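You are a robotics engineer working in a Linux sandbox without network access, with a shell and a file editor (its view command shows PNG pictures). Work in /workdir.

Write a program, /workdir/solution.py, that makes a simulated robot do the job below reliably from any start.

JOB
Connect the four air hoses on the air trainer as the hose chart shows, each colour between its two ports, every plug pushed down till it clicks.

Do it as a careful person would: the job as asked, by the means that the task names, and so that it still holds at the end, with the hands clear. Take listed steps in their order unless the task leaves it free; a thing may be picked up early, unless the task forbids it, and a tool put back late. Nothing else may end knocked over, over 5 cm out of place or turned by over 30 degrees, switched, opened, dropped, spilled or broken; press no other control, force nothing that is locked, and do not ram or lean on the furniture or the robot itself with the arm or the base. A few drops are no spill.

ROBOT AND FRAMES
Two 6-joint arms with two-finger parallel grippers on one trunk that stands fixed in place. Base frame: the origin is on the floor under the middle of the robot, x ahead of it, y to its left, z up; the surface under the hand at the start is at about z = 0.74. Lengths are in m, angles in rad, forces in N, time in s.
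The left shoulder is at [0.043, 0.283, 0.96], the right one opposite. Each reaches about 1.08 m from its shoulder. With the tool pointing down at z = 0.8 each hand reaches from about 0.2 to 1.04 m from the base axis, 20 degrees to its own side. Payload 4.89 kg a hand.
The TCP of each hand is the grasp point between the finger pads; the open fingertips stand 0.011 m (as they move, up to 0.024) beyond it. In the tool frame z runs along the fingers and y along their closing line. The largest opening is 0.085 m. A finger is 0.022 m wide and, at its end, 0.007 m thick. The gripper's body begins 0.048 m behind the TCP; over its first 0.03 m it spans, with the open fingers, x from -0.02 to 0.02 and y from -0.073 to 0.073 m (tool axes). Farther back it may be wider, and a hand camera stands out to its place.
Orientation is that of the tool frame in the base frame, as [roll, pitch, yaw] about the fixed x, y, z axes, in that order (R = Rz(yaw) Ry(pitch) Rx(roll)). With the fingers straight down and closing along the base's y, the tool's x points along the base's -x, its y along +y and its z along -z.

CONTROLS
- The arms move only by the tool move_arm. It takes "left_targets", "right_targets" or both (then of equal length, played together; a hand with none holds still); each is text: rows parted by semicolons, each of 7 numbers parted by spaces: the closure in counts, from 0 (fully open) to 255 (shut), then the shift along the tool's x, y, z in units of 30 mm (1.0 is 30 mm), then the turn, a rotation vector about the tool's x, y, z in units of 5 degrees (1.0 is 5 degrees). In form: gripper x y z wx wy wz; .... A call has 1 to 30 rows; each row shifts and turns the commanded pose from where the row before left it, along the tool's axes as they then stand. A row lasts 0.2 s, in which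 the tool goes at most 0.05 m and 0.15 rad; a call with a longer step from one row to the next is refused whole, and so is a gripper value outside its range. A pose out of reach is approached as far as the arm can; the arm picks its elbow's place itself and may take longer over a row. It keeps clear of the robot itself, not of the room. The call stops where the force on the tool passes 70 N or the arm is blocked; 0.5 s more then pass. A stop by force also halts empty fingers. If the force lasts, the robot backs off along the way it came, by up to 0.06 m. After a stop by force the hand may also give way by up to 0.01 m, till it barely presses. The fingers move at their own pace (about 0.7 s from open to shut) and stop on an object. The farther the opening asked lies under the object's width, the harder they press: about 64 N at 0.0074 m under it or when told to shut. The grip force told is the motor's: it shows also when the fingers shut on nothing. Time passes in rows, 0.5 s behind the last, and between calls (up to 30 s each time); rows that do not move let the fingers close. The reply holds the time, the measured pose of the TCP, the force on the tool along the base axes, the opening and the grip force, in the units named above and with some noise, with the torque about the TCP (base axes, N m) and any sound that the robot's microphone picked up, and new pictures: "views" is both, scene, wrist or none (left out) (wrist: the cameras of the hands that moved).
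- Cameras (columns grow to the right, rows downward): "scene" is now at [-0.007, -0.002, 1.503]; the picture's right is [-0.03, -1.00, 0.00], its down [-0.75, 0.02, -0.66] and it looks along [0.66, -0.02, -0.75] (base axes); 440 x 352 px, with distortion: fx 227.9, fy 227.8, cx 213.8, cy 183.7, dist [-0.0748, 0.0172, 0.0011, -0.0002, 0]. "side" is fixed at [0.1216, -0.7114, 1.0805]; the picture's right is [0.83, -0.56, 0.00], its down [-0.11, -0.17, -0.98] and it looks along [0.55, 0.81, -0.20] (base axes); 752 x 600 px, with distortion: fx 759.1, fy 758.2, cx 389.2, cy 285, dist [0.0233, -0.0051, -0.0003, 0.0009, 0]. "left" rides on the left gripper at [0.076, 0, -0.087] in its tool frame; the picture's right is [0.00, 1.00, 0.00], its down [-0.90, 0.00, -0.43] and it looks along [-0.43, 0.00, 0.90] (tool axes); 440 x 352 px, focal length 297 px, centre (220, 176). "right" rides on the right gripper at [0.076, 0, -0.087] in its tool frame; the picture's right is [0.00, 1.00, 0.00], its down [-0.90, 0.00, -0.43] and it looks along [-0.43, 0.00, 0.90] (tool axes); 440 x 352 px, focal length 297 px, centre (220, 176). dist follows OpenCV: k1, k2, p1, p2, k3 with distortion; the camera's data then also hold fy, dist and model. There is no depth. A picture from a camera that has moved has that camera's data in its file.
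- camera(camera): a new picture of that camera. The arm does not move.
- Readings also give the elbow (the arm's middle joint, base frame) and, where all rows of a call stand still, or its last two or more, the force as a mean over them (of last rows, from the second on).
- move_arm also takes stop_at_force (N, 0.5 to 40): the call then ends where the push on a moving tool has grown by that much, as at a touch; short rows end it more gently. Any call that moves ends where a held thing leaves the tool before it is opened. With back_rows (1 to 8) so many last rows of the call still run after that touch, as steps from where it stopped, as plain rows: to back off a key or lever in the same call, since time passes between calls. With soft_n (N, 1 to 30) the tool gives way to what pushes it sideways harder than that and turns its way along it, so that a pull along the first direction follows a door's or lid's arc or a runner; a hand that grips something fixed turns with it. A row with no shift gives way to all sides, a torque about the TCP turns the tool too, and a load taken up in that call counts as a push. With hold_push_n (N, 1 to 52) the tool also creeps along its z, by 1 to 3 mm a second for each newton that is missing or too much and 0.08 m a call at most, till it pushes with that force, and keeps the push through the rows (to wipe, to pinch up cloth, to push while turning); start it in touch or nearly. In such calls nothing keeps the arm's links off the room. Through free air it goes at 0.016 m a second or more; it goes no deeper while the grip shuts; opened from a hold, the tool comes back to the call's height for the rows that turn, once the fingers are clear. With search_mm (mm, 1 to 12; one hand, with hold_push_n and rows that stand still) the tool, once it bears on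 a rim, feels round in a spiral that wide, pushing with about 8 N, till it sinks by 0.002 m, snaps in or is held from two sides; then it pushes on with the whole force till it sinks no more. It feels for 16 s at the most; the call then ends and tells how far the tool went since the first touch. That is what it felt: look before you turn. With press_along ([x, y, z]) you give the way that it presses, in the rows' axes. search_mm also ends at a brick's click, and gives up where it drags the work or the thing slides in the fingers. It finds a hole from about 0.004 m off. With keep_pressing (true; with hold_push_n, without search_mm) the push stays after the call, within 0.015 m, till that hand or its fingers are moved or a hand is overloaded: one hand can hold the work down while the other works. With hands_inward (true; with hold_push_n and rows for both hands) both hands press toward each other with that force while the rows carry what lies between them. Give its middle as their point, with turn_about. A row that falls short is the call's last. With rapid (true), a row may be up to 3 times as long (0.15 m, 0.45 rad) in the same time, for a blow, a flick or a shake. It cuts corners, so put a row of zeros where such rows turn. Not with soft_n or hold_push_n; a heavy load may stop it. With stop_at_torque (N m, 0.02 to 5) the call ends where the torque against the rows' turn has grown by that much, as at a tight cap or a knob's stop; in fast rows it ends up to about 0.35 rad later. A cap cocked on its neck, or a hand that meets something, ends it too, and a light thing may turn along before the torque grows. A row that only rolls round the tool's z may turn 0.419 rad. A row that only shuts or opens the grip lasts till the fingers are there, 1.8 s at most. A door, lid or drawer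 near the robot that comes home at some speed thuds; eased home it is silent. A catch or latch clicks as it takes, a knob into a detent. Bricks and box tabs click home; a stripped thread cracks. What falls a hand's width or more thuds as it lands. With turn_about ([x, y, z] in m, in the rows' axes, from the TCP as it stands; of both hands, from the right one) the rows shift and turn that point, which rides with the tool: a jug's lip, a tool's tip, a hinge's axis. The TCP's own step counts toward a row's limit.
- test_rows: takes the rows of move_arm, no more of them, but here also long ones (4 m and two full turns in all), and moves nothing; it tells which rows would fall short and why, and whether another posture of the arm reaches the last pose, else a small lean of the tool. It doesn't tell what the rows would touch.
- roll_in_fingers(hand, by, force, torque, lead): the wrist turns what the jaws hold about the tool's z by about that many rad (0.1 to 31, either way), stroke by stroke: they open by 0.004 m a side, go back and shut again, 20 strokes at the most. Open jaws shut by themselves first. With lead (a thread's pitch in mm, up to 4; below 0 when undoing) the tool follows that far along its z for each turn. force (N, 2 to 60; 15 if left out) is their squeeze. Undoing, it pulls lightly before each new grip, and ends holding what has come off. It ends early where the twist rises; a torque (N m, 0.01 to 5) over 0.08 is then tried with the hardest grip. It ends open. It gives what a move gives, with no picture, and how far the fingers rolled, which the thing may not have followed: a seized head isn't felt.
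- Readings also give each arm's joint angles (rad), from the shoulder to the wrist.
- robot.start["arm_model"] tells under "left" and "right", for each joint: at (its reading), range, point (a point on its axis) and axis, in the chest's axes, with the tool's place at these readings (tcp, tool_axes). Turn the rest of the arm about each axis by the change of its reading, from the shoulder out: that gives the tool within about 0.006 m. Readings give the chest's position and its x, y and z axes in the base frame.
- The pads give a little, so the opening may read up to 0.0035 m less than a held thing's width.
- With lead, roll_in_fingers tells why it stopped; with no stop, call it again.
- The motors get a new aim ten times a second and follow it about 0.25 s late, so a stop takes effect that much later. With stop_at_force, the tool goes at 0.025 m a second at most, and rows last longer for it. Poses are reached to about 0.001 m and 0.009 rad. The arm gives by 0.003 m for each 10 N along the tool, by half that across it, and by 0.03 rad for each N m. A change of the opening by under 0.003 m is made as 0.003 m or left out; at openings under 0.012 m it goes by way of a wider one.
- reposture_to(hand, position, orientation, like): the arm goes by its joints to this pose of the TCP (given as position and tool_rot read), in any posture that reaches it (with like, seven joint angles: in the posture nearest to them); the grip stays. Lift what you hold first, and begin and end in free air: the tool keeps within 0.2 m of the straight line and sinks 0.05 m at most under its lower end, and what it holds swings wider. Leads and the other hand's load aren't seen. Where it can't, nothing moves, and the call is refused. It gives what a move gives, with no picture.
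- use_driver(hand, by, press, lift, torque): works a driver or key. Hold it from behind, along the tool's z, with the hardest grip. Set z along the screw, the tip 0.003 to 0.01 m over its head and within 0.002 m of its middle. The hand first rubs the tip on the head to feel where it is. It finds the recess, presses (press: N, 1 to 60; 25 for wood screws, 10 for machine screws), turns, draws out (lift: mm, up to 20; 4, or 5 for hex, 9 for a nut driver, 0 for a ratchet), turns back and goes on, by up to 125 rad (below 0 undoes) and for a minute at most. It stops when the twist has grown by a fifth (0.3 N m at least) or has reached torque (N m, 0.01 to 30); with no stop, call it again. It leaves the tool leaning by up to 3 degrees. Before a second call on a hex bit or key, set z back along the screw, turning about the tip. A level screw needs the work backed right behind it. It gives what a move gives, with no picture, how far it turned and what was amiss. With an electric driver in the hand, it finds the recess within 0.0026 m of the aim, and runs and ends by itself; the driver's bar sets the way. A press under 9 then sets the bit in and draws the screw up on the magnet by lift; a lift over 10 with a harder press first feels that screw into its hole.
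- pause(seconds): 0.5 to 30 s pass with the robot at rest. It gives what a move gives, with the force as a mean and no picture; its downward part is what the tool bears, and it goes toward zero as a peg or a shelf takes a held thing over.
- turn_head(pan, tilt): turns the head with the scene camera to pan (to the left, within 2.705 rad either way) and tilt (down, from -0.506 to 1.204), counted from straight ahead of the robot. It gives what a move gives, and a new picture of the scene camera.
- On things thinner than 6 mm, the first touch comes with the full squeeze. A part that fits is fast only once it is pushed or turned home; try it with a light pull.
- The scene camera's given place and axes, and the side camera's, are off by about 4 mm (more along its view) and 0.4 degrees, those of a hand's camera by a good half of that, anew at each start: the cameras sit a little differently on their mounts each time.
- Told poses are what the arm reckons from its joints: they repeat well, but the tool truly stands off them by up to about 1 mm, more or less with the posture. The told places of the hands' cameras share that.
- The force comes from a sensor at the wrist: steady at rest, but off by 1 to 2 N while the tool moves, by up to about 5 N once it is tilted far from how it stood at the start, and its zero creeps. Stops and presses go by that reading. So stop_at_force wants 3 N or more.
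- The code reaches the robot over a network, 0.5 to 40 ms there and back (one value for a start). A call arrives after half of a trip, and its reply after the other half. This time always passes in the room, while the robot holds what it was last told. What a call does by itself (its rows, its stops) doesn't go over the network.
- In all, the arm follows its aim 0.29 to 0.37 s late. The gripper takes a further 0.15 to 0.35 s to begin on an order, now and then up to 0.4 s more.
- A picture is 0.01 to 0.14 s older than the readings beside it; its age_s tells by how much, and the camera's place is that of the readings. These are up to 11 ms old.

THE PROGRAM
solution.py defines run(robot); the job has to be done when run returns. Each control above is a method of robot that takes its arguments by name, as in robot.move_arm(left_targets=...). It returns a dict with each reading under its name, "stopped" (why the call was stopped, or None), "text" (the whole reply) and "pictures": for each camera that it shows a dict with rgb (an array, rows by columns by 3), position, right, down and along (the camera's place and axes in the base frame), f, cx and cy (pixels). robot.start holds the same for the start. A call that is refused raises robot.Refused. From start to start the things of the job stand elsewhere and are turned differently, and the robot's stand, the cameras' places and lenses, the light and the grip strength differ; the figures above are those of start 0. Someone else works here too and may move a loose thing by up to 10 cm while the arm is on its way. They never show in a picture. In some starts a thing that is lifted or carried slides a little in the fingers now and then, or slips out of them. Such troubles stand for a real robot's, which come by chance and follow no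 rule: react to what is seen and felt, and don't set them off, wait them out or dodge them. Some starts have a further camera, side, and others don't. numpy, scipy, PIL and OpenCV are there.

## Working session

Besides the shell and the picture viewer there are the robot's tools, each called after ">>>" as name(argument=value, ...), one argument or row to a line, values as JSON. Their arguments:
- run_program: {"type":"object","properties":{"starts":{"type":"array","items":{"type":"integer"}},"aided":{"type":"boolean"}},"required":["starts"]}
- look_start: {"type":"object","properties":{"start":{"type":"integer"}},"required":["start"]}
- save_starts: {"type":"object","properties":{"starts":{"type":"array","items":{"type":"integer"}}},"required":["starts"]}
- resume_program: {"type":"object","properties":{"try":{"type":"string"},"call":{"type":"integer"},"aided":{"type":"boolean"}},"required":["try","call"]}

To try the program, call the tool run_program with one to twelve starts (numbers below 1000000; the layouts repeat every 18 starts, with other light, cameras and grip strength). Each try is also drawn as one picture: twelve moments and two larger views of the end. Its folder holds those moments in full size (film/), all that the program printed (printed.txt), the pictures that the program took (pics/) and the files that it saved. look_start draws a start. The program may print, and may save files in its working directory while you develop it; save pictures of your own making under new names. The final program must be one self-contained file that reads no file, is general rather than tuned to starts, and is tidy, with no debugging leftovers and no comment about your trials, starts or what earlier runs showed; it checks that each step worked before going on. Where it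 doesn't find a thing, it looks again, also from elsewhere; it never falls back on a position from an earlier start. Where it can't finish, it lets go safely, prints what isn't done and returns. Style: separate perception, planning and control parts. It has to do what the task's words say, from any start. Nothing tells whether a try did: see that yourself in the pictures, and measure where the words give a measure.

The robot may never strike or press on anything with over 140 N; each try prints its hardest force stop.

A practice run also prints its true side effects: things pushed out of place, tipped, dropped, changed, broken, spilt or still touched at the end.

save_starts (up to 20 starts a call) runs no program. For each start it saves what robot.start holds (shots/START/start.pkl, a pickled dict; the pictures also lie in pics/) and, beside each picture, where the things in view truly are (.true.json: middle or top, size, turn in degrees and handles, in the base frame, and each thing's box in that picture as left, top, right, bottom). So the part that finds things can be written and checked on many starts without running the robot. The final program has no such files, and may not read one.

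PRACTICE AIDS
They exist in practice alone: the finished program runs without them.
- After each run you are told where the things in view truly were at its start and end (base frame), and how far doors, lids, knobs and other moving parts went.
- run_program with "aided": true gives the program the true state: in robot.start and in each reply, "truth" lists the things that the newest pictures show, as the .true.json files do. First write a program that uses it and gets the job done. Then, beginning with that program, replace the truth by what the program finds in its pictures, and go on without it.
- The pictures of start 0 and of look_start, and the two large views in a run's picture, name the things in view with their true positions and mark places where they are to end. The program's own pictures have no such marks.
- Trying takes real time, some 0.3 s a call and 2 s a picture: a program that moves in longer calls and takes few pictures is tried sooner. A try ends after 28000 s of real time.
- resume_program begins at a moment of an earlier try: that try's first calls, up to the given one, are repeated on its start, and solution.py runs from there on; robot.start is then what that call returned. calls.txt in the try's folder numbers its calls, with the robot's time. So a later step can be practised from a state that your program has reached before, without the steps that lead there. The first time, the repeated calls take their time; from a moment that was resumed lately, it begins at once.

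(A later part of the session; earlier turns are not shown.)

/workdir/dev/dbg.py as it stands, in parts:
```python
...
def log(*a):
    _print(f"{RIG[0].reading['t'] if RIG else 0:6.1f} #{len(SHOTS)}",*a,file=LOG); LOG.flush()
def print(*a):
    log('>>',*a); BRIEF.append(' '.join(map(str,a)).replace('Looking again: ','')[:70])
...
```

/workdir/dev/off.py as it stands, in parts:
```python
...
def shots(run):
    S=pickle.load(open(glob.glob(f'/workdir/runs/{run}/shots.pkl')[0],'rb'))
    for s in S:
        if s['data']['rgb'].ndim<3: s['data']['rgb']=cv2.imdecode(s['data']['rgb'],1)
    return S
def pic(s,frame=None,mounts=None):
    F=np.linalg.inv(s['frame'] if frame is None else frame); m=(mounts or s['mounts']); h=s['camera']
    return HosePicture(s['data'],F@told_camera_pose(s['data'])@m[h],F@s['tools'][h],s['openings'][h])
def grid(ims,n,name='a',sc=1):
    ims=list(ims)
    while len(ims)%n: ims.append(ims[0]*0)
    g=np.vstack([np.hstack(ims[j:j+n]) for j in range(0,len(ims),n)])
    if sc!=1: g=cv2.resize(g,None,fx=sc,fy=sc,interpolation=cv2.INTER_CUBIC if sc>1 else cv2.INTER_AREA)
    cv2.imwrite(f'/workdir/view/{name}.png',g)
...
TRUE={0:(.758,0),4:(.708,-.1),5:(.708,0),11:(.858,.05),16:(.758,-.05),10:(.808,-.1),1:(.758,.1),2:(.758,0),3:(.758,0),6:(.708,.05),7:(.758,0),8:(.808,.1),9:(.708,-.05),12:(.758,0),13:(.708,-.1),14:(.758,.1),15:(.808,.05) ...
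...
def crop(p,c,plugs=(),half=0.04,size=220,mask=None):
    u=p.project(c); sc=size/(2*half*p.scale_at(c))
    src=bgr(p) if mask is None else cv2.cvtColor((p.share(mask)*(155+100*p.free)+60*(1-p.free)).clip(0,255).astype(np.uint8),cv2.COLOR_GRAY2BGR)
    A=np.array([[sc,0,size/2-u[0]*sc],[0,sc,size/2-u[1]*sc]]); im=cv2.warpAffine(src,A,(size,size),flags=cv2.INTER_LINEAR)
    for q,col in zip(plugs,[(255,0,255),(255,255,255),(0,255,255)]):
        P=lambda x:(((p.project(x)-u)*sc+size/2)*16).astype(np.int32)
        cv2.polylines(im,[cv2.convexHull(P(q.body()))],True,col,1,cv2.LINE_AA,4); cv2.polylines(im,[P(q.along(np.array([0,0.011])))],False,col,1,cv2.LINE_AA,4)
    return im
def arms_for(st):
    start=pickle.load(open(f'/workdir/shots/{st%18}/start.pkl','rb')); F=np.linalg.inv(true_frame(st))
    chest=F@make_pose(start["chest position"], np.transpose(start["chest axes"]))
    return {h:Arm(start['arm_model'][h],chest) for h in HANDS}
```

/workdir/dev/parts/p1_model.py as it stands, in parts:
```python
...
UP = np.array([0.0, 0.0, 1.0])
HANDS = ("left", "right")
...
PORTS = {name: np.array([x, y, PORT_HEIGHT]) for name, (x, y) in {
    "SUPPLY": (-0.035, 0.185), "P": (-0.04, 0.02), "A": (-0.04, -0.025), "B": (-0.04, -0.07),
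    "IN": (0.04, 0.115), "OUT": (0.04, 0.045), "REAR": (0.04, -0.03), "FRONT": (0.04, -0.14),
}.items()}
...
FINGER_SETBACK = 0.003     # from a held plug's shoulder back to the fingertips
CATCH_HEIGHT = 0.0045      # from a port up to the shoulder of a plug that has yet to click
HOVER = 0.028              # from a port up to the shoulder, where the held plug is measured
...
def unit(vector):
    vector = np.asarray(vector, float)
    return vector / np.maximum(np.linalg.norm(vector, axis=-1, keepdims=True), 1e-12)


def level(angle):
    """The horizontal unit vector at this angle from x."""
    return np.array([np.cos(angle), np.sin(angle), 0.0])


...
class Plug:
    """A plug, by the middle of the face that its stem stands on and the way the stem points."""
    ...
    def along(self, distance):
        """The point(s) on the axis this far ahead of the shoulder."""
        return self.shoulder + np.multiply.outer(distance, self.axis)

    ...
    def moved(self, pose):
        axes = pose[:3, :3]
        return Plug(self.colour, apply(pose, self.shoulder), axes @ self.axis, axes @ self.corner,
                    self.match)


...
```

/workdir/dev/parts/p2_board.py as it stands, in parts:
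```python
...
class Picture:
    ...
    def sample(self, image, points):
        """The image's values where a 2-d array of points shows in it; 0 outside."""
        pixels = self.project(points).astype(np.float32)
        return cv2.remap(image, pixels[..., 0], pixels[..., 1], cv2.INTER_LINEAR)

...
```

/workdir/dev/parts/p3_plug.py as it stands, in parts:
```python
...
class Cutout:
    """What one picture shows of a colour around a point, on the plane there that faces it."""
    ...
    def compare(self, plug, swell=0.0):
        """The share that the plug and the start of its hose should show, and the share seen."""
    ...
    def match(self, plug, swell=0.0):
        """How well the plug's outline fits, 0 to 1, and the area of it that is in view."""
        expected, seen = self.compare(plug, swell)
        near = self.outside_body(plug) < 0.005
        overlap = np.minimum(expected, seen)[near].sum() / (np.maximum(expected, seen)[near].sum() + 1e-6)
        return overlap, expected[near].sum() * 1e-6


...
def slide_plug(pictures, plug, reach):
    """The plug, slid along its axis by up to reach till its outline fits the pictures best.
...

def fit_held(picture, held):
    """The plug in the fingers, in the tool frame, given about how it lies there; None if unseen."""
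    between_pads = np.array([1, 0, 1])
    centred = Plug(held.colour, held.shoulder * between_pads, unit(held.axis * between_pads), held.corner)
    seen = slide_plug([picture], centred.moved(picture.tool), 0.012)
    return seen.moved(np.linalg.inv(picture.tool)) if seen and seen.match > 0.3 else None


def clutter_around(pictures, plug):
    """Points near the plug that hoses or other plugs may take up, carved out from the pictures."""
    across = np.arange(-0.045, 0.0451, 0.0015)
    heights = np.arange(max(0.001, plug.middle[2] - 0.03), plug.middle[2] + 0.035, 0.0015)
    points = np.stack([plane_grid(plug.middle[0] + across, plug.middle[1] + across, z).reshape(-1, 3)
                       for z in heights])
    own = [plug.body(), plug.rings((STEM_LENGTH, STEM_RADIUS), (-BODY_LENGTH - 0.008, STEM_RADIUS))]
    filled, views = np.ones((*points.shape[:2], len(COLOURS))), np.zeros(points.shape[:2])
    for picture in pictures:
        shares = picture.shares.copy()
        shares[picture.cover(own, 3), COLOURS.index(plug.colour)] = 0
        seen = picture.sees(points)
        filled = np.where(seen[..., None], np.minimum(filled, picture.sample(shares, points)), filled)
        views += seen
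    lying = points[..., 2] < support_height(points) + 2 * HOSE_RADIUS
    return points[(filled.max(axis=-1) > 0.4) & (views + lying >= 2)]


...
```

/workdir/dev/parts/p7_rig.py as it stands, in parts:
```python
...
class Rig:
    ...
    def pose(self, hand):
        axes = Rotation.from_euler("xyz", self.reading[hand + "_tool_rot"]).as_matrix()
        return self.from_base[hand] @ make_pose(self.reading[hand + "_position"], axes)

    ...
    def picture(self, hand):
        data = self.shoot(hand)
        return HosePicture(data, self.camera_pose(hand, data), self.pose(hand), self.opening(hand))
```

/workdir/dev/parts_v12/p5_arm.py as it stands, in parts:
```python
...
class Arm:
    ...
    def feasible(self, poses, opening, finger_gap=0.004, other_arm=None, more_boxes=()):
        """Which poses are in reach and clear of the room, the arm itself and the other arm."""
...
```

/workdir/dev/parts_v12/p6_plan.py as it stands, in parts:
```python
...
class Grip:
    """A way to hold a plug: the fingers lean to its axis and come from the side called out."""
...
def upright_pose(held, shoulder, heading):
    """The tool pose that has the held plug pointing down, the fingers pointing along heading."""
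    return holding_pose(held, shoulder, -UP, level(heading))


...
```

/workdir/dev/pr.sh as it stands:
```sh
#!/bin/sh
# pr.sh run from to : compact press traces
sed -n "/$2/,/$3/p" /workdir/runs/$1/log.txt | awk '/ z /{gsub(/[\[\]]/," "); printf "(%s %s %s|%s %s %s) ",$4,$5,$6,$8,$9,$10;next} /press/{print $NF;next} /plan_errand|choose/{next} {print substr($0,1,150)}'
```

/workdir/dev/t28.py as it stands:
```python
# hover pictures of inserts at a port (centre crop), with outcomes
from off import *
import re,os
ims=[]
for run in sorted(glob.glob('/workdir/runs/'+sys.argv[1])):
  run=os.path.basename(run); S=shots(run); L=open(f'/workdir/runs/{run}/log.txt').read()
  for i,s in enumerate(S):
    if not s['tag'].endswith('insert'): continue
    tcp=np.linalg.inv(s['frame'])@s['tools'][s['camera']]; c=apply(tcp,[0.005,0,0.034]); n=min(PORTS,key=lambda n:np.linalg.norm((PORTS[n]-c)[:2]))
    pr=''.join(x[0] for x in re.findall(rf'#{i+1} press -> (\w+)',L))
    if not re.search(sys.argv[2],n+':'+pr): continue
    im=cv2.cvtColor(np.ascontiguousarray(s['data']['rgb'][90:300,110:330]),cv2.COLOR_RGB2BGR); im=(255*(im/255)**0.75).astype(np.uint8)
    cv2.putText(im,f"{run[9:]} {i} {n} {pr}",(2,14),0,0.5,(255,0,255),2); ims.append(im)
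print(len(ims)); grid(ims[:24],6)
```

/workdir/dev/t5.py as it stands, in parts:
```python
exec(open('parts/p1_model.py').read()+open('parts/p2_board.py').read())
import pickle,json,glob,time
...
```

View /workdir/view/a.png

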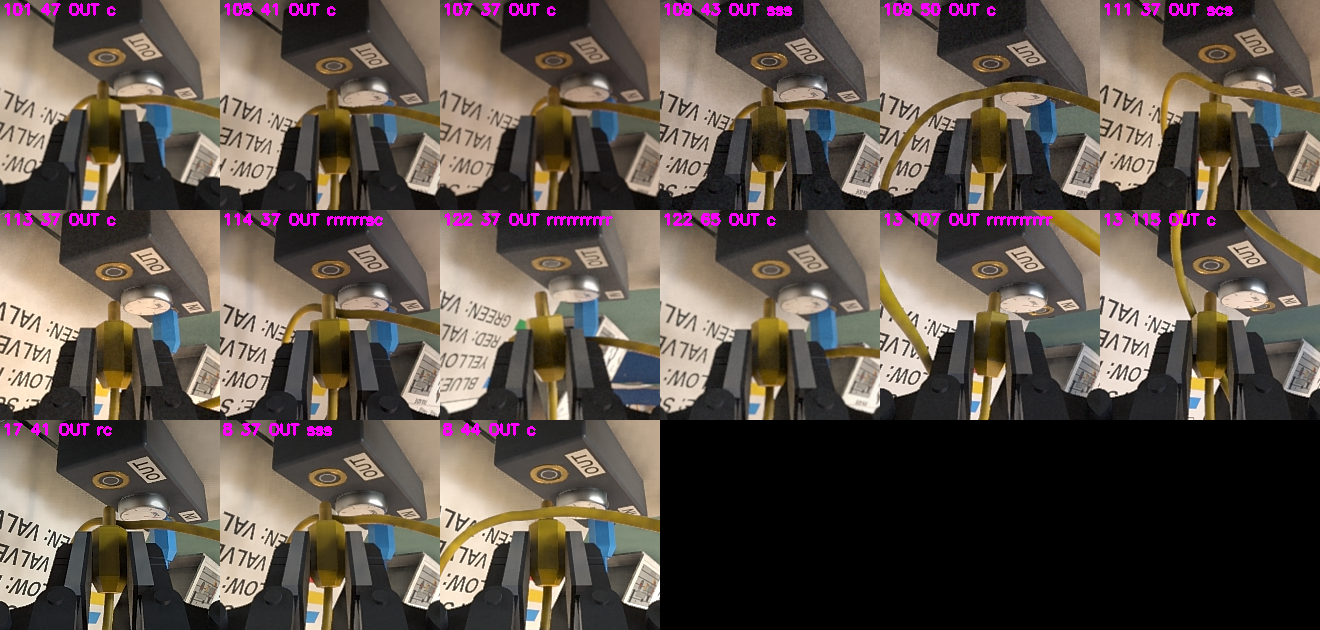

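```bash
cd /workdir/dev; python3 - <<'E'
from off import *
ims=[]
for run in ('013_start114','013_start109','012_start17'):
    S=shots(run)
    for s in S[-4:]:
        p=pic(s); ims.append(crop(p,PORTS['OUT']+[-0.02,0,0.03],[],0.08,330))
grid([(255*(i/255)**0.75).astype(np.uint8) for i in ims],4)
E
ls ../runs/013_start114/ ../runs/013_start114/film
```

```text
../runs/013_start114/:
calls.txt
film
film.png
log.txt
pics
printed.txt
shots.pkl
solution.py

../runs/013_start114/film:
00_0s.png
01_18s.png
02_48s.png
03_73s.png
04_130s.png
05_168s.png
06_251s.png
07_311s.png
08_403s.png
09_505s.png
10_630s.png
11_739s.png
```

View /workdir/view/a.png

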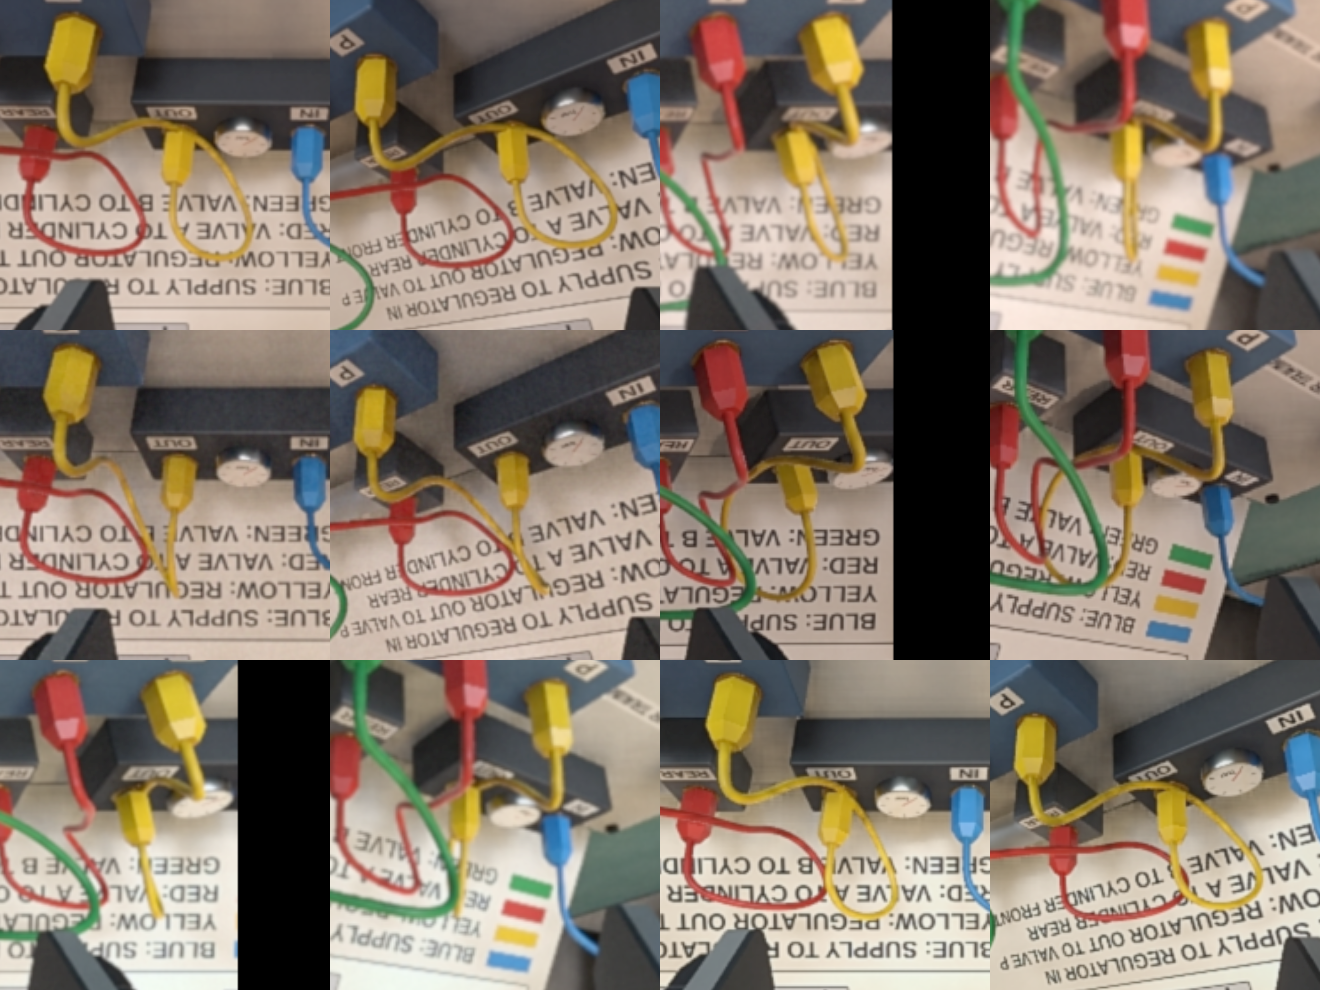

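```bash
cd /workdir/dev; python3 - <<'E'
from off import *
g=Grip(UP,np.radians(42),0.006,0.027,True); pl=Plug('red',np.zeros(3),level(0)); held=pl.moved(np.linalg.inv(g.pose(pl)))
for st in (4,6,0,1,11,10,8):
    A=arms_for(st); out=[]
    for n in ('IN','OUT','REAR','FRONT'):
        for h in HANDS:
            ok=[d for d in range(40,150,10) if A[h].feasible([upright_pose(held,PORTS[n]+z*UP,np.radians(d)) for z in (-0.002,0.03,0.09)],0.027,-0.005).all()]
            out.append(f'{n}-{h[0]}:{min(ok)}..{max(ok)}' if ok else f'{n}-{h[0]}:-')
    print(st,TRUE[st],*out)
print(A['left'].ranges)
E
python3 t28.py '013_start1[012]*' '^(REAR|IN|FRONT)'
```

```text
4 (0.708, -0.1) IN-l:40..80 IN-r:40..110 OUT-l:40..60 OUT-r:40..110 REAR-l:40..50 REAR-r:40..110 FRONT-l:- FRONT-r:40..120
6 (0.708, 0.05) IN-l:40..110 IN-r:40..110 OUT-l:40..100 OUT-r:40..110 REAR-l:40..80 REAR-r:40..110 FRONT-l:40..60 FRONT-r:40..120
0 (0.758, 0) IN-l:40..90 IN-r:40..110 OUT-l:40..70 OUT-r:40..110 REAR-l:40..60 REAR-r:40..110 FRONT-l:40..40 FRONT-r:40..120
1 (0.758, 0.1) IN-l:40..110 IN-r:40..100 OUT-l:40..90 OUT-r:40..110 REAR-l:40..80 REAR-r:40..110 FRONT-l:40..60 FRONT-r:40..120
11 (0.858, 0.05) IN-l:40..70 IN-r:40..70 OUT-l:40..60 OUT-r:40..90 REAR-l:40..50 REAR-r:40..90 FRONT-l:- FRONT-r:40..100
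10 (0.808, -0.1) IN-l:40..60 IN-r:40..110 OUT-l:40..40 OUT-r:40..110 REAR-l:- REAR-r:40..110 FRONT-l:- FRONT-r:40..120
8 (0.808, 0.1) IN-l:40..90 IN-r:40..80 OUT-l:40..80 OUT-r:40..100 REAR-l:40..70 REAR-r:40..100 FRONT-l:40..50 FRONT-r:40..110
[[-2.9671  2.9671]
 [-1.6581  1.9548]
 [ 0.      0.    ]
 [ 0.0349  2.8623]
 [-1.1519  4.7648]
 [-2.9671  2.9671]
 [-3.0543  3.0543]]
24
```

View /workdir/view/a.png

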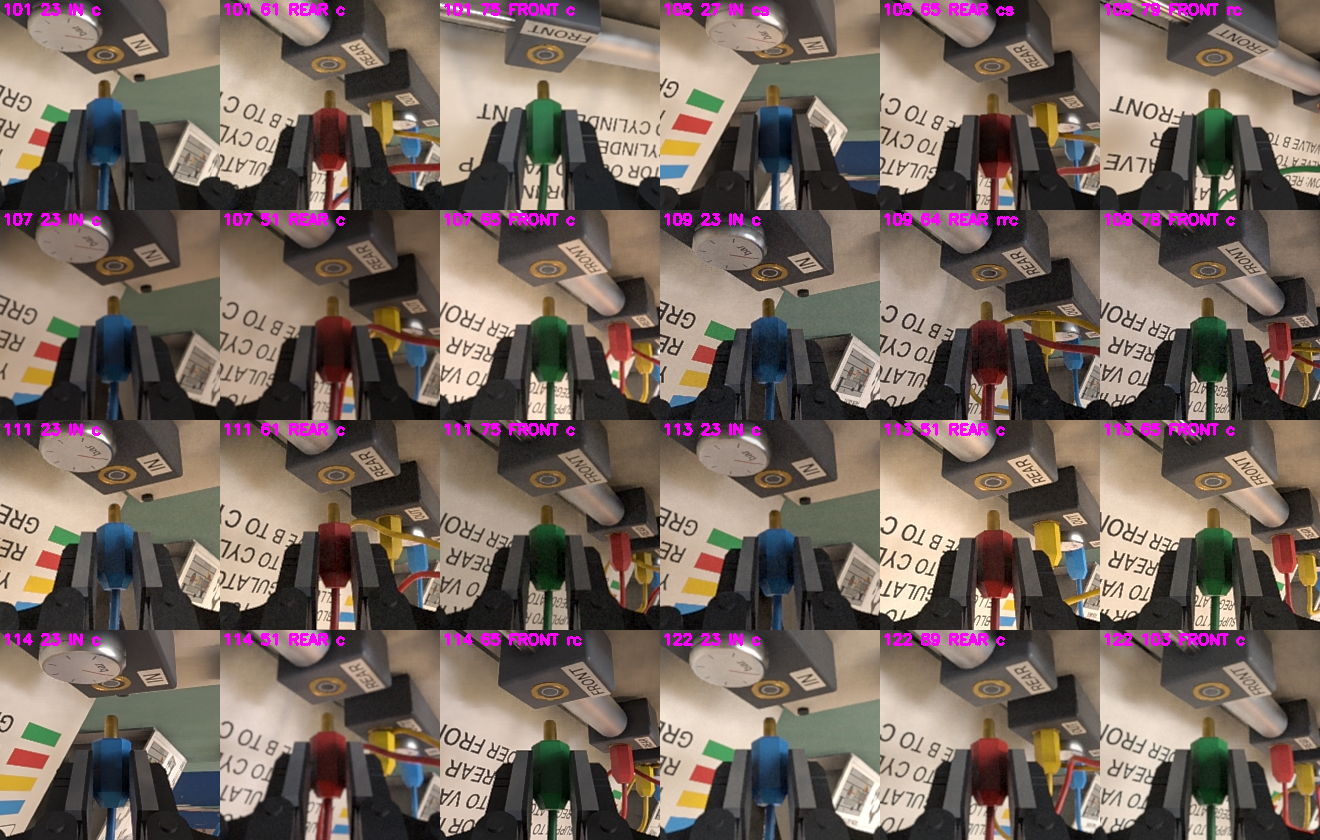

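```bash
cd /workdir/dev; cat > t29.py <<'E'
# pictures before setbacks
from off import *
import re,os
ims=[]
for run in sorted(glob.glob('/workdir/runs/'+sys.argv[1])):
  run=os.path.basename(run); L=open(f'/workdir/runs/{run}/log.txt').read().split('\n'); S=None
  for k,l in enumerate(L):
    m=re.match(r'\s*[\d.]+ #(\d+) >> .*('+sys.argv[2]+')',l)
    if not m: continue
    S=S or shots(run); i=int(m[1])
    print(run[9:],i,'g',*[round(v*1000,1) for v in S[i-1]['openings'].values()],[x[x.index('#'):][:200] for x in L[k-2:k] if 'choose' not in x][-2:])
    for j in range(i-int(sys.argv[3]),i):
        im=cv2.cvtColor(np.ascontiguousarray(S[j]['data']['rgb'][60:290,110:330]),cv2.COLOR_RGB2BGR); im=(255*(im/255)**0.75).astype(np.uint8)
        cv2.putText(im,f"{run[9:]} {j}",(2,14),0,0.5,(255,0,255),2); ims.append(im)
grid(ims[:24],6)
E
python3 t29.py '013_*' 'cleanly|met something|slipped' 3
```

```text
101 41 g 0.0 85.0 ['#39 plan_errand [<yellow S[-218.6  101.9    7.5] a[-0.99 -0.01 -0.13] m0.92> to OUT land[]] -> [left 7.4 <grip out[-0.13 -0.    0.99] lean42 d4.5 o27 c6.6>]', '#41 fit_held -> None']
105 59 g 1.2 85.0 ['#57 plan_errand [<red S[-216.4   54.2    7.5] a[-0.98 -0.05 -0.18] m0.92> to REAR land[]] -> [left 7.7 <grip out[-0.18 -0.01  0.98] lean42 d6.0 o27 c6.9>]', '#59 fit_held -> None']
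109 37 g 2.4 85.0 ['#35 plan_errand [<yellow S[-226.    77.4    8. ] a[-0.94 -0.33 -0.06] m0.92> to OUT land[]] -> [left 3.6 <grip out[-0.13  0.19  0.97] lean50 d4.5 o23 c1.7>]', '#37 fit_held -> None']
111 55 g 16.3 85.0 ['#55 take left <red S[-242.8   21.5    7.4] a[-0.94 -0.15 -0.31] m0.93> <grip out[-0.27 -0.25  0.93] lean42 d6.0 o23 c6.3> -> <red S[ 6.9  0.  34.5] a[0.67 0.   0.74] m0.88>', '#55    STOP left stopped in row 4 (left hand): the held thing left the tool; the commanded pose is now the measured one [ 0.2 -2.1  0.4]']
122 47 g 22.9 85.0 ['#46 plan_errand [<yellow S[-160.6  -80.7    8.2] a[ 0.07 -1.   -0.04] m0.89> to OUT land[]] -> [left 9.3 <grip out[ 0.16 -0.03  0.99] lean42 d4.5 o23 c8.6>]', "#47    STOP left stopped in row 18 (left hand): the force on the tool changed by as much as was asked; the commanded pose now lies on the row's line, as far along as the tool got [ 0.7 -1.9  6.8]"]
122 52 g 23.2 85.0 ['#51 plan_errand [<yellow S[-160.6  -80.8    8. ] a[ 0.06 -1.   -0.04] m0.90> to OUT land[]] -> [left 9.4 <grip out[ 0.16 -0.03  0.99] lean42 d4.5 o23 c8.6>]', "#52    STOP left stopped in row 16 (left hand): the force on the tool changed by as much as was asked; the commanded pose now lies on the row's line, as far along as the tool got [ 1.5 -1.6  0.7]"]
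122 83 g 1.7 85.0 ['#81 plan_errand [<red S[-220.9   18.     7.8] a[-0.96 -0.23 -0.13] m0.93> to REAR land[]] -> [left 7.3 <grip out[-0.13 -0.02  0.99] lean42 d6.0 o23 c6.6>]', '#83 fit_held -> None']
13 72 g 26.2 2.6 ['#70 plan_errand [<yellow S[-271.4  105.6    7.5] a[-0.87  0.5  -0.03] m0.92> to OUT land[]] -> [right 7.4 <grip out[-0.14 -0.19  0.97] lean50 d3.0 o23 c5.1>]', '#72 fit_held -> None']
```

View /workdir/view/a.png

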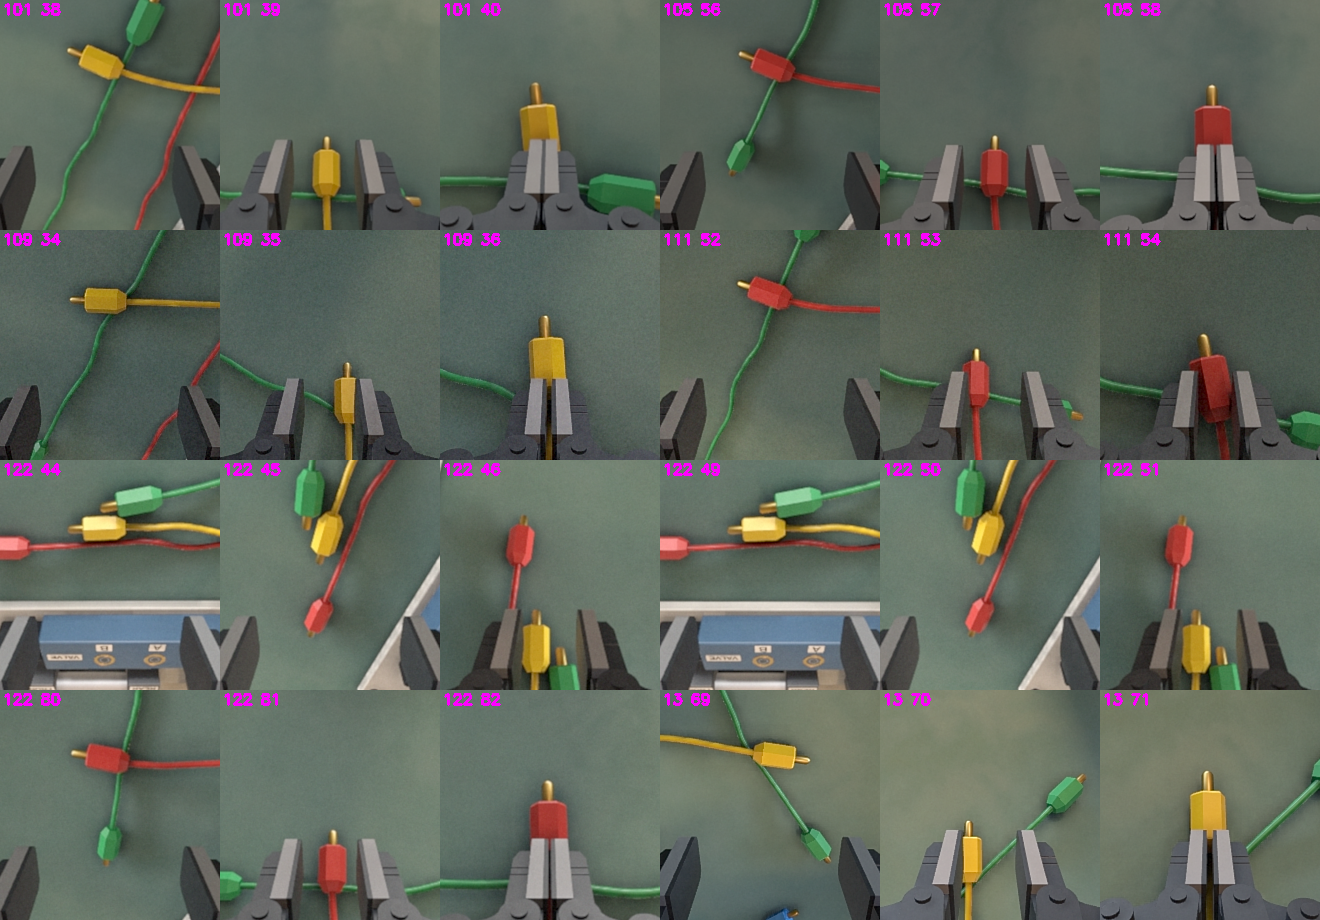

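```bash
cd /workdir/runs; grep -E '#(37|38) ' 013_start122/log.txt | grep -v ' z ' | head -4 | cut -c1-200; sh ../dev/pr.sh 013_start122 '#38 fit_held' 'Looking again' | tail -n +2 | head -10 | sed 's/^([^)]*) //' | cut -c1-150;  grep -E '#(107|108) ' 013_start13/log.txt | grep -v ' z ' | head -4 | cut -c1-200; sh ../dev/pr.sh 013_start13 '#108 fit_held' 'Looking again' | tail -n +2 | head -10 | sed 's/^([^)]*) //' | cut -c1-150; cd ../dev; python3 - <<'E'
from off import *
ims=[]
for run,idx in (('013_start122',(35,36,37)),('013_start13',(105,106,107))):
    S=shots(run)
    for j in idx: ims.append((255*(S[j]['data']['rgb'][...,::-1]/255)**0.75).astype(np.uint8))
grid(ims,3)
E
```

```text
 314.5 #37 fit_held -> <yellow S[ 7.2  0.  35. ] a[ 0.76 -0.    0.64] m0.87>
 314.5 #37 take left <yellow S[-222.7   69.1    7.7] a[-0.97 -0.17 -0.19] m0.92> <grip out[-0.19 -0.02  0.98] lean50 d4.5 o23 c2.7> -> <yellow S[ 7.2  0.  35. ] a[ 0.76 -0.    0.64] m0.87>
 334.4 #38 fit_held -> <yellow S[ 7.2 -0.  35. ] a[ 0.76 -0.    0.64] m0.62>
 342.0 #38 press -> rim
(33. 25.1 80.4|-2.7 2.4 10.7) (32.7 24.9 80.3|-1.9 3.5 18.9) (33.1 25.1 80.7|0.5 0.6 -0.6) rim
(32.3 26.6 80.6|-2.6 1.9 10.4) (32.5 26.1 80.3|-4.4 3.2 20.3) (32.8 26.5 80.7|0.7 0.9 -0.7) rim
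(32.3 23.1 80.5|-1.8 1.4 8.6) (32.1 22.6 80.2|-1.3 2.9 18.4) (32.6 22.9 80.6|1.1 1.4 1.) rim
(34.9 28.8 80.5|-2.1 1.8 8.8) (34.9 28.3 80.2|-4. 2.9 18.8) (34.9 29.1 80.6|1.6 -1. 0.8) rim
(31. 26.2 80.1|-2.3 1.8 8.5) (30.6 26.1 79.9|-1.2 1.4 18.) (31. 26.4 80.2|0.9 1.5 0.7) rim
(34. 24.2 80.5|-2.5 1.9 11.) (33.9 23.8 80.3|-4.9 3.3 21.) (34.2 23.7 80.6|0.3 1.6 1.3) rim
(35.4 31. 80.5|-2.2 1.9 8.8) (35.3 30.6 80.4|-4.4 3.3 19.2) (35.4 31. 80.7|0.8 0.3 -0.7) rim
(31.1 19.8 80.7|-2.2 2.1 10.3) (31.1 19.5 80.5|-3.9 1.5 19.7) (30.7 19.6 80.9|0.8 0.5 -1.4) rim
(36. 32.4 80.5|-2.6 1.7 8.8) (35.6 32.1 80.3|-4.3 1.6 18.9) (35.9 32.5 80.5|0.7 1.5 1.4) rim
(30.1 18.3 80.4|-1.6 1.4 8.6) (30.2 18. 80.3|-3.3 1. 18.5) (30.6 18.3 80.6|1.1 0.6 -0.5) rim
 793.1 #107 fit_held -> <yellow S[ 3.   0.  35.5] a[ 0.67 -0.    0.75] m0.85>
 793.1 #107 take right <yellow S[-209.9   63.9    8. ] a[-0.63  0.78  0.  ] m0.93> <grip out[-0.03 -0.03  1.  ] lean42 d6.0 o23 c7.6> -> <yellow S[ 3.   0.  35.5] a[ 0.67 -0.    0.75] m0.85>
 812.0 #108 fit_held -> <yellow S[ 3.  -0.  35.5] a[ 0.67 -0.    0.75] m0.59>
 819.9 #108 press -> rim
(29.8 26.7 81.|-1.5 1.5 8.3) (29.7 26.4 80.8|-3.4 1.1 17.6) (29.4 26.6 81.1|1.1 2.2 2.3) rim
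(30.3 28.8 80.6|-1.6 0.7 7.9) (30.1 28.4 80.4|-3. 0.7 17.8) (30.4 28.7 80.6|0.9 2. 1.9) rim
(28.7 24.7 81.|-1.2 0.8 7.8) (28.4 24.5 80.8|-2.8 -0.2 19.) (28.8 24.9 81.|1.1 2.8 1.9) rim
(31.5 31.5 81.1|-2. 1. 8.6) (31.3 31. 80.9|-3.3 0.1 18.) (31.5 31.2 81.2|0.7 1.5 0.4) rim
(28.4 28.2 80.9|-1.5 0.8 8.1) (28.2 27.9 80.7|-2.7 0.9 18.) (28.4 28.1 81.|0.7 2. 0.1) rim
(31.1 26.7 80.6|-1.9 0.9 8.1) (31. 26.5 80.5|-3.5 0.6 17.8) (31.2 26.9 80.7|0.5 2.2 -0.2) rim
(32.8 32.5 80.8|-2. 1. 8.8) (32.6 32.2 80.6|-3.6 0.8 18.6) (32. 32.2 81.|1.4 2. 2.) rim
(27.1 23.1 80.8|-1.2 0.8 8.4) (26.9 22.8 80.6|-2.8 0.7 18.2) (27.1 23. 81.|0.9 1.9 0.5) rim
(33.9 34.3 81.1|-0.7 0.9 8.8) (33.9 34.1 80.9|-2.7 0.1 18.3) (34.1 34.3 81.3|1.1 1.9 0.6) rim
(25.8 21.4 80.7|-1.3 0.9 10.1) (25.8 21.1 80.5|-2.9 0.8 19.8) (26.2 21.6 80.8|1.2 2.8 1.7) rim
```

View /workdir/view/a.png

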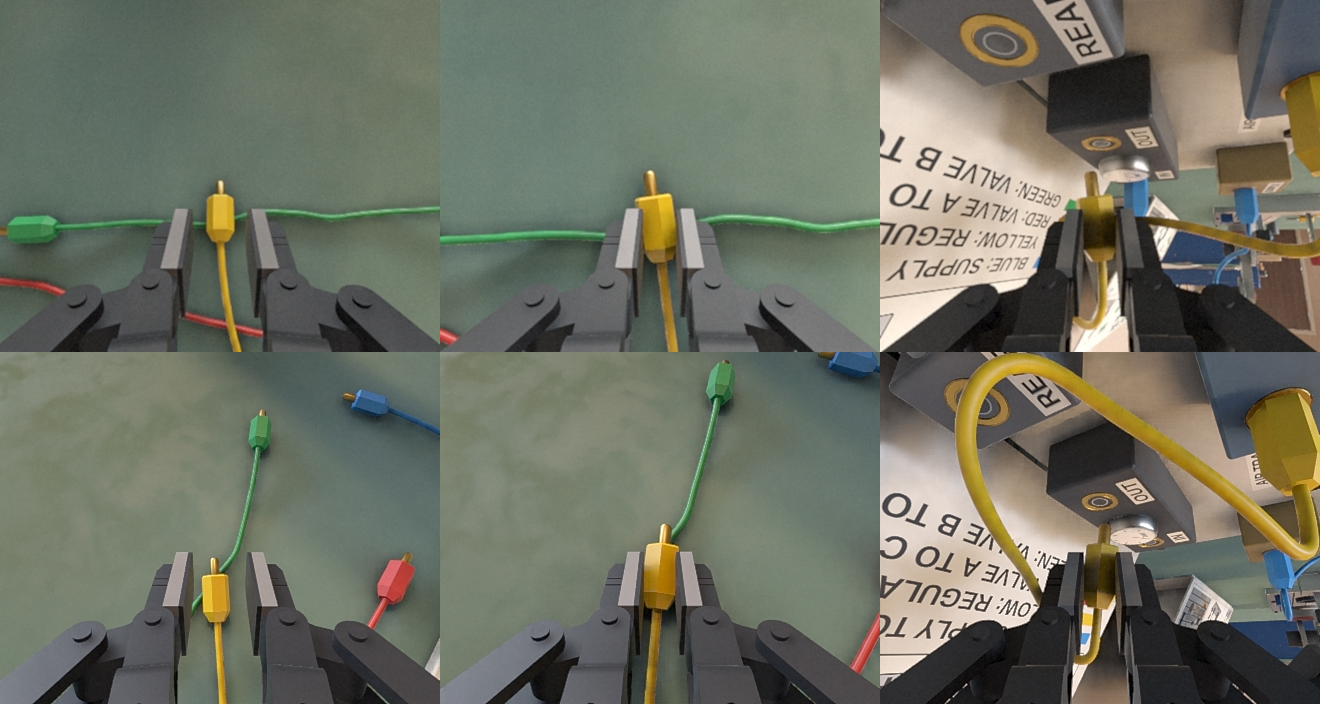

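```bash
cd /workdir/dev; python3 - <<'E'
def sub(path,a,b,new):
    s=open(path).read(); i=s.index(a); j=s.index(b,i); open(path,'w').write(s[:i]+new+s[j:])
sub('parts/p3_plug.py','def fit_held','def clutter_around','''def stem_offset(picture, plug, across):
    """How far along across the brass stem shows from the plug's axis; None if it isn't plain."""
    offsets = np.arange(-0.012, 0.012, 0.00025)
    points = plug.along(np.arange(0.004, 0.009, 0.0005))[:, None] + np.outer(offsets, across)
    brass = picture.sample(picture.log[..., 0] - picture.log[..., 2], points).mean(axis=0)
    rise = np.convolve(brass, np.repeat([1, -1], 5) / 5, "same")
    contrasts = np.sqrt(np.maximum(rise[10:-30], 0) * np.maximum(-rise[30:-10], 0))   # edges 5 mm apart
    best = np.argmax(contrasts)
    return offsets[20 + best] - 0.000125 if contrasts[best] > 0.2 else None


def fit_held(picture, held):
    """The plug in the fingers, in the tool frame, given about how it lies there; None if unseen.

    The pads centre it where they touch it, but it may slide along them and sit askew.
    """
    between_pads, across = np.array([1, 0, 1]), np.array([0, 1, 0])
    centred = Plug(held.colour, held.shoulder * between_pads, unit(held.axis * between_pads), held.corner)
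    seen = slide_plug([picture], centred.moved(picture.tool), 0.012)
    if seen is None or seen.match < 0.3:
        return None
    offset = stem_offset(picture, seen, picture.tool[:3, 1])
    seen = seen.moved(np.linalg.inv(picture.tool))
    askew = held.axis[1] if offset is None else offset / (PAD_CONTACT + 0.0065)
    return Plug(seen.colour, seen.shoulder + PAD_CONTACT * askew * across, unit(seen.axis + askew * across),
                seen.corner, seen.match)


''')
s=open('parts/p1_model.py').read()
s=s.replace("CATCH_HEIGHT =","PAD_CONTACT = 0.016        # and back to the middle of where the pads touch it\nCATCH_HEIGHT =",1); open('parts/p1_model.py','w').write(s)
E
cat > t30.py <<'E'
from off import *
import re,os
for run in sorted(glob.glob('/workdir/runs/'+sys.argv[1])):
  run=os.path.basename(run); S=shots(run); out=[]
  L=open(f'/workdir/runs/{run}/log.txt').read()
  for m in re.finditer(r'#(\d+) fit_held -> <(\w+) S\[(.*?)\] a\[(.*?)\]',L):
    i=int(m[1])-1; s=S[i]; q=Plug(m[2],np.array(m[3].split(),float)/1000,unit(np.array(m[4].split(),float))); p=pic(s)
    q=Plug(q.colour,q.shoulder*[1,0,1],unit(q.axis*[1,0,1]))
    d=stem_offset(p,q.moved(p.tool),p.tool[:3,1]); d='-' if d is None else f'{d*1000:+.1f}'
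    if 'insert' in s['tag']: out[-1]+='>'+d+':'+''.join(x[0] for x in re.findall(rf'#{i+1} press -> (\w+)',L))
    else: out.append(s['camera'][0]+d)
  print(run[4:],*[o for o in out if '>' in o])
E
python3 t30.py '013_*'; python3 t30.py '011_start[139]*'
```

```text
start101 r+0.1>+0.6:c l-0.9>-1.1:c r-1.1>-0.1:c l-1.4>-1.9:c l-0.4>-1.1:c r+0.1>+0.4:c r+0.4>-0.6:c l-1.4>-1.1:c
start103
start105 r+0.4>+0.1:c l-0.9>+0.1:cs r-0.1>-0.4:c l-1.1>-0.6:c r+0.1>+6.6:c l-0.9>-0.6:cs l+1.4>+0.6:c l-0.6>+0.1:rc
start107 r+1.4>+0.6:c l-0.4>-0.6:c r-0.4>+0.4:c l-0.1>-6.9:c r+0.9>+6.6:c l-0.4>-0.9:c r+1.1>+6.1:c r+0.4>+0.1:c
start109 r+0.4>-0.1:cs l+0.1>-0.1:c r+0.1>-0.4:c l-0.1>-0.4:sss l-0.6>-0.4:c r+0.4>+5.9:c l-0.1>-1.1:rrc l+0.1>-0.4:c
start111 r+0.4>+0.1:c l-0.4>-0.4:c r+0.6>+0.1:c l-0.6>-0.1:scs r-1.1>+6.6:c l-0.9>-0.9:c r+0.4>-0.6:rsc r-0.1>-0.4:c
start113 r+0.6>-0.1:c l+0.1>+0.9:c r-0.1>+0.1:c r-1.4>+0.1:c r+0.9>+6.6:rc r-1.1>-0.1:c r-0.6>-0.4:c r-0.4>-0.1:c
start114 r+0.6>+0.4:c l-0.9>+0.1:c r+0.6>+0.1:rrc l-2.1>-:rrrrrrsc r+0.9>+6.1:c r-1.6>+0.1:c l-1.1>-0.6:rc
start122 r+0.6>+0.6:c l-0.1>-0.6:c l-1.1>-:c l-4.1>-4.4:rrrrrrrrrr l->-1.4:c l+0.1>-0.9:c r+1.1>-0.6:c l-0.4>-1.1:c l-0.9>+5.6:c l-0.4>-1.1:c
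start13 r+0.4>+0.1:c r+0.1>-0.4:c r->-0.4:c r+4.6>-0.1:c r+3.4>+1.9:rrrrrrrrrr r-0.1>+0.1:c r+0.6>+6.4:c r+0.9>+0.9:c r+0.9>+6.6:c r-0.6>-0.4:c
start17 r+0.4>-0.4:c l-1.4>-0.4:c r-0.1>-0.4:c l-1.1>+0.1:rc r+0.4>+6.1:c l-0.9>-0.1:rc r+0.4>+5.6:c r-0.4>-0.9:c
start8 r+1.1>+0.4:rc l+0.9>+0.1:c r+0.6>+0.4:c l-0.1>-0.9:sss l-0.4>-:c l+1.4>+5.4:c l+0.1>-:c r+0.6>+6.1:rc l+0.4>+0.1:c
start1 r-0.4>-0.6:c l-0.9>+0.4:c r-1.1>-0.9:c l-0.4>+0.4:c r-1.4>+6.6:c l-0.6>+0.9:c l-0.6>+6.1:c l-1.4>+0.1:c
start16 r-0.9>+0.4:rrrc l-0.4>-0.4:c r-0.9>-0.6:c r-0.1>+5.1:rc r-0.4>+6.4:rrrrrrrsr r-0.1>-0.4:rrrrrrrrr r-0.4>-1.6:rrrrrrrc r->+6.4:c r-0.1>-0.1:c r-1.6>-1.1:c r-0.4>-0.4:c
start3 r-0.4>+0.6:rc l-0.4>-1.1:rrrrrc r-0.6>+0.4:c l->-1.1:rc l+0.6>-0.6:rc r-0.6>+6.4:rc l-0.4>-0.9:c r+1.1>+6.1:c r-0.4>+0.9:c
start9 r+0.9>+0.4:c l-0.4>+0.4:rc r-0.6>+0.4:c r->-0.1:c l-0.6>+0.1:rc r+1.4>-0.1:c l-0.9>-0.1:c r-1.6>+6.6:c r-0.9>+0.4:rrrc
```

```bash
cd /workdir/dev; cat > t30.py <<'E'
from off import *
import re,os
def skew(p,q):
    c=Cutout(p,q.colour,q.moved(p.tool).along(-0.018)); A=np.array([0,1,0])
    def mk(a): return Plug(q.colour,q.shoulder+PAD_CONTACT*a*A,unit(q.axis+a*A),q.corner).moved(p.tool)
    aa=np.arange(-0.24,0.241,0.01); e=np.array([(np.subtract(*c.compare(mk(a)))**2).sum() for a in aa])
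    return aa[e.argmin()]*22.5,e[24]-e.min()
for run in sorted(glob.glob('/workdir/runs/'+sys.argv[1])):
  run=os.path.basename(run); S=shots(run); out=[]
  L=open(f'/workdir/runs/{run}/log.txt').read()
  for m in re.finditer(r'#(\d+) fit_held -> <(\w+) S\[(.*?)\] a\[(.*?)\]',L):
    i=int(m[1])-1; s=S[i]; q=Plug(m[2],np.array(m[3].split(),float)/1000,unit(np.array(m[4].split(),float))); p=pic(s)
    q=Plug(q.colour,q.shoulder*[1,0,1],unit(q.axis*[1,0,1]))
    d='%+.1f(%.0f)'%skew(p,q)
    if 'insert' in s['tag']: out[-1]+='>'+d+':'+''.join(x[0] for x in re.findall(rf'#{i+1} press -> (\w+)',L))
    else: out.append(s['camera'][0]+d)
  print(run[4:],*[o for o in out if '>' in o])
E
python3 t30.py '013_start1[0123]*'; python3 t30.py '011_start[39]*'
```

```text
start101 r-0.2(1)>-1.6(4):c l+1.1(11)>+0.7(7):c r+0.5(1)>-0.4(2):c l+0.7(6)>+2.3(17):c l-0.4(3)>+1.6(26):c r-0.7(5)>-0.7(3):c r-0.4(3)>-1.1(5):c l+0.0(0)>+0.9(7):c
start103
start105 r+0.7(5)>-0.9(3):c l+0.7(3)>-0.9(3):cs r+1.4(15)>-0.2(0):c l+0.5(3)>+0.0(0):c r+0.2(1)>+0.0(0):c l+0.9(9)>+0.0(0):cs l-0.4(2)>-0.2(0):c l+1.8(13)>-0.2(0):rc
start107 r-1.3(22)>-1.8(15):c l+0.9(9)>+0.9(8):c r+0.0(0)>-1.8(19):c l+0.0(0)>+1.1(11):c r-0.7(8)>-1.1(9):c l+0.7(6)>+0.2(0):c r-0.4(2)>-1.6(18):c r-0.9(9)>-0.9(5):c
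start109 r-0.9(8)>-0.2(0):cs l-0.7(5)>-0.7(7):c r+0.0(0)>+0.0(0):c l-1.1(14)>+0.0(0):sss l+0.2(1)>+0.5(2):c r-0.4(2)>+0.0(0):c l-2.0(44)>+0.7(3):rrc l-1.6(15)>-0.9(3):c
start111 r+0.0(0)>-1.3(11):c l+0.9(10)>+0.9(8):c r+0.9(6)>+0.0(0):c l+0.7(5)>+2.0(33):scs r-0.4(2)>-0.2(1):c l+0.5(4)>+0.5(1):c r-0.9(3)>-0.4(1):rsc r+0.0(0)>+0.0(0):c
start113 r-0.7(5)>-1.8(12):c l-0.4(3)>-1.1(17):c r+0.0(0)>-0.2(0):c r+0.7(6)>+0.2(1):c r-0.4(4)>-0.7(4):rc r-0.4(3)>-0.2(1):c r-0.2(1)>-1.3(12):c r+0.7(5)>+0.0(0):c
start114 r-1.1(16)>-2.2(17):c l+1.1(16)>+0.5(2):c r+0.5(1)>-1.1(4):rrc l-0.2(1)>-0.2(0):rrrrrrsc r+0.0(0)>-0.9(6):c r-0.4(3)>+1.4(9):c l-1.6(1)>+0.2(0):rc
start122 r-0.4(2)>-1.8(13):c l+0.5(2)>+0.9(10):c l+1.1(17)>-3.6(6):c l-2.0(42)>-0.2(1):rrrrrrrrrr l-1.1(11)>-1.1(7):c l+1.1(11)>+1.8(20):c r+0.0(0)>-0.7(3):c l+0.5(3)>+0.9(6):c l+0.7(6)>-0.4(1):c l-0.2(1)>+0.2(0):c
start13 r-0.4(2)>-1.6(7):c r+0.5(2)>-5.4(6):c r+0.0(0)>-1.1(6):c r-0.4(2)>-2.2(16):c r+2.3(52)>+2.9(38):rrrrrrrrrr r+0.5(2)>-0.2(1):c r+0.0(0)>-0.7(5):c r+1.8(35)>+1.1(12):c r+0.0(0)>-0.9(7):c r+0.0(0)>+0.2(0):c
start3 r-0.4(3)>-0.9(8):rc l+1.4(20)>+0.9(11):rrrrrc r+0.2(1)>+0.0(0):c l+0.2(0)>+0.5(1):rc l+0.9(7)>+2.0(29):rc r-0.4(3)>-1.3(16):rc l+1.4(21)>+1.8(33):c r-0.2(1)>-1.3(8):c r+0.5(5)>-0.2(1):c
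start9 r-0.4(3)>-1.6(10):c l+0.9(8)>+0.0(0):rc r+0.2(0)>+0.0(0):c r-0.7(4)>-2.7(34):c l+0.2(0)>+1.4(12):rc r-0.7(6)>-0.4(3):c l+0.0(0)>+0.5(3):c r+0.7(5)>+0.0(0):c r+0.2(0)>-0.2(0):rrrc
```

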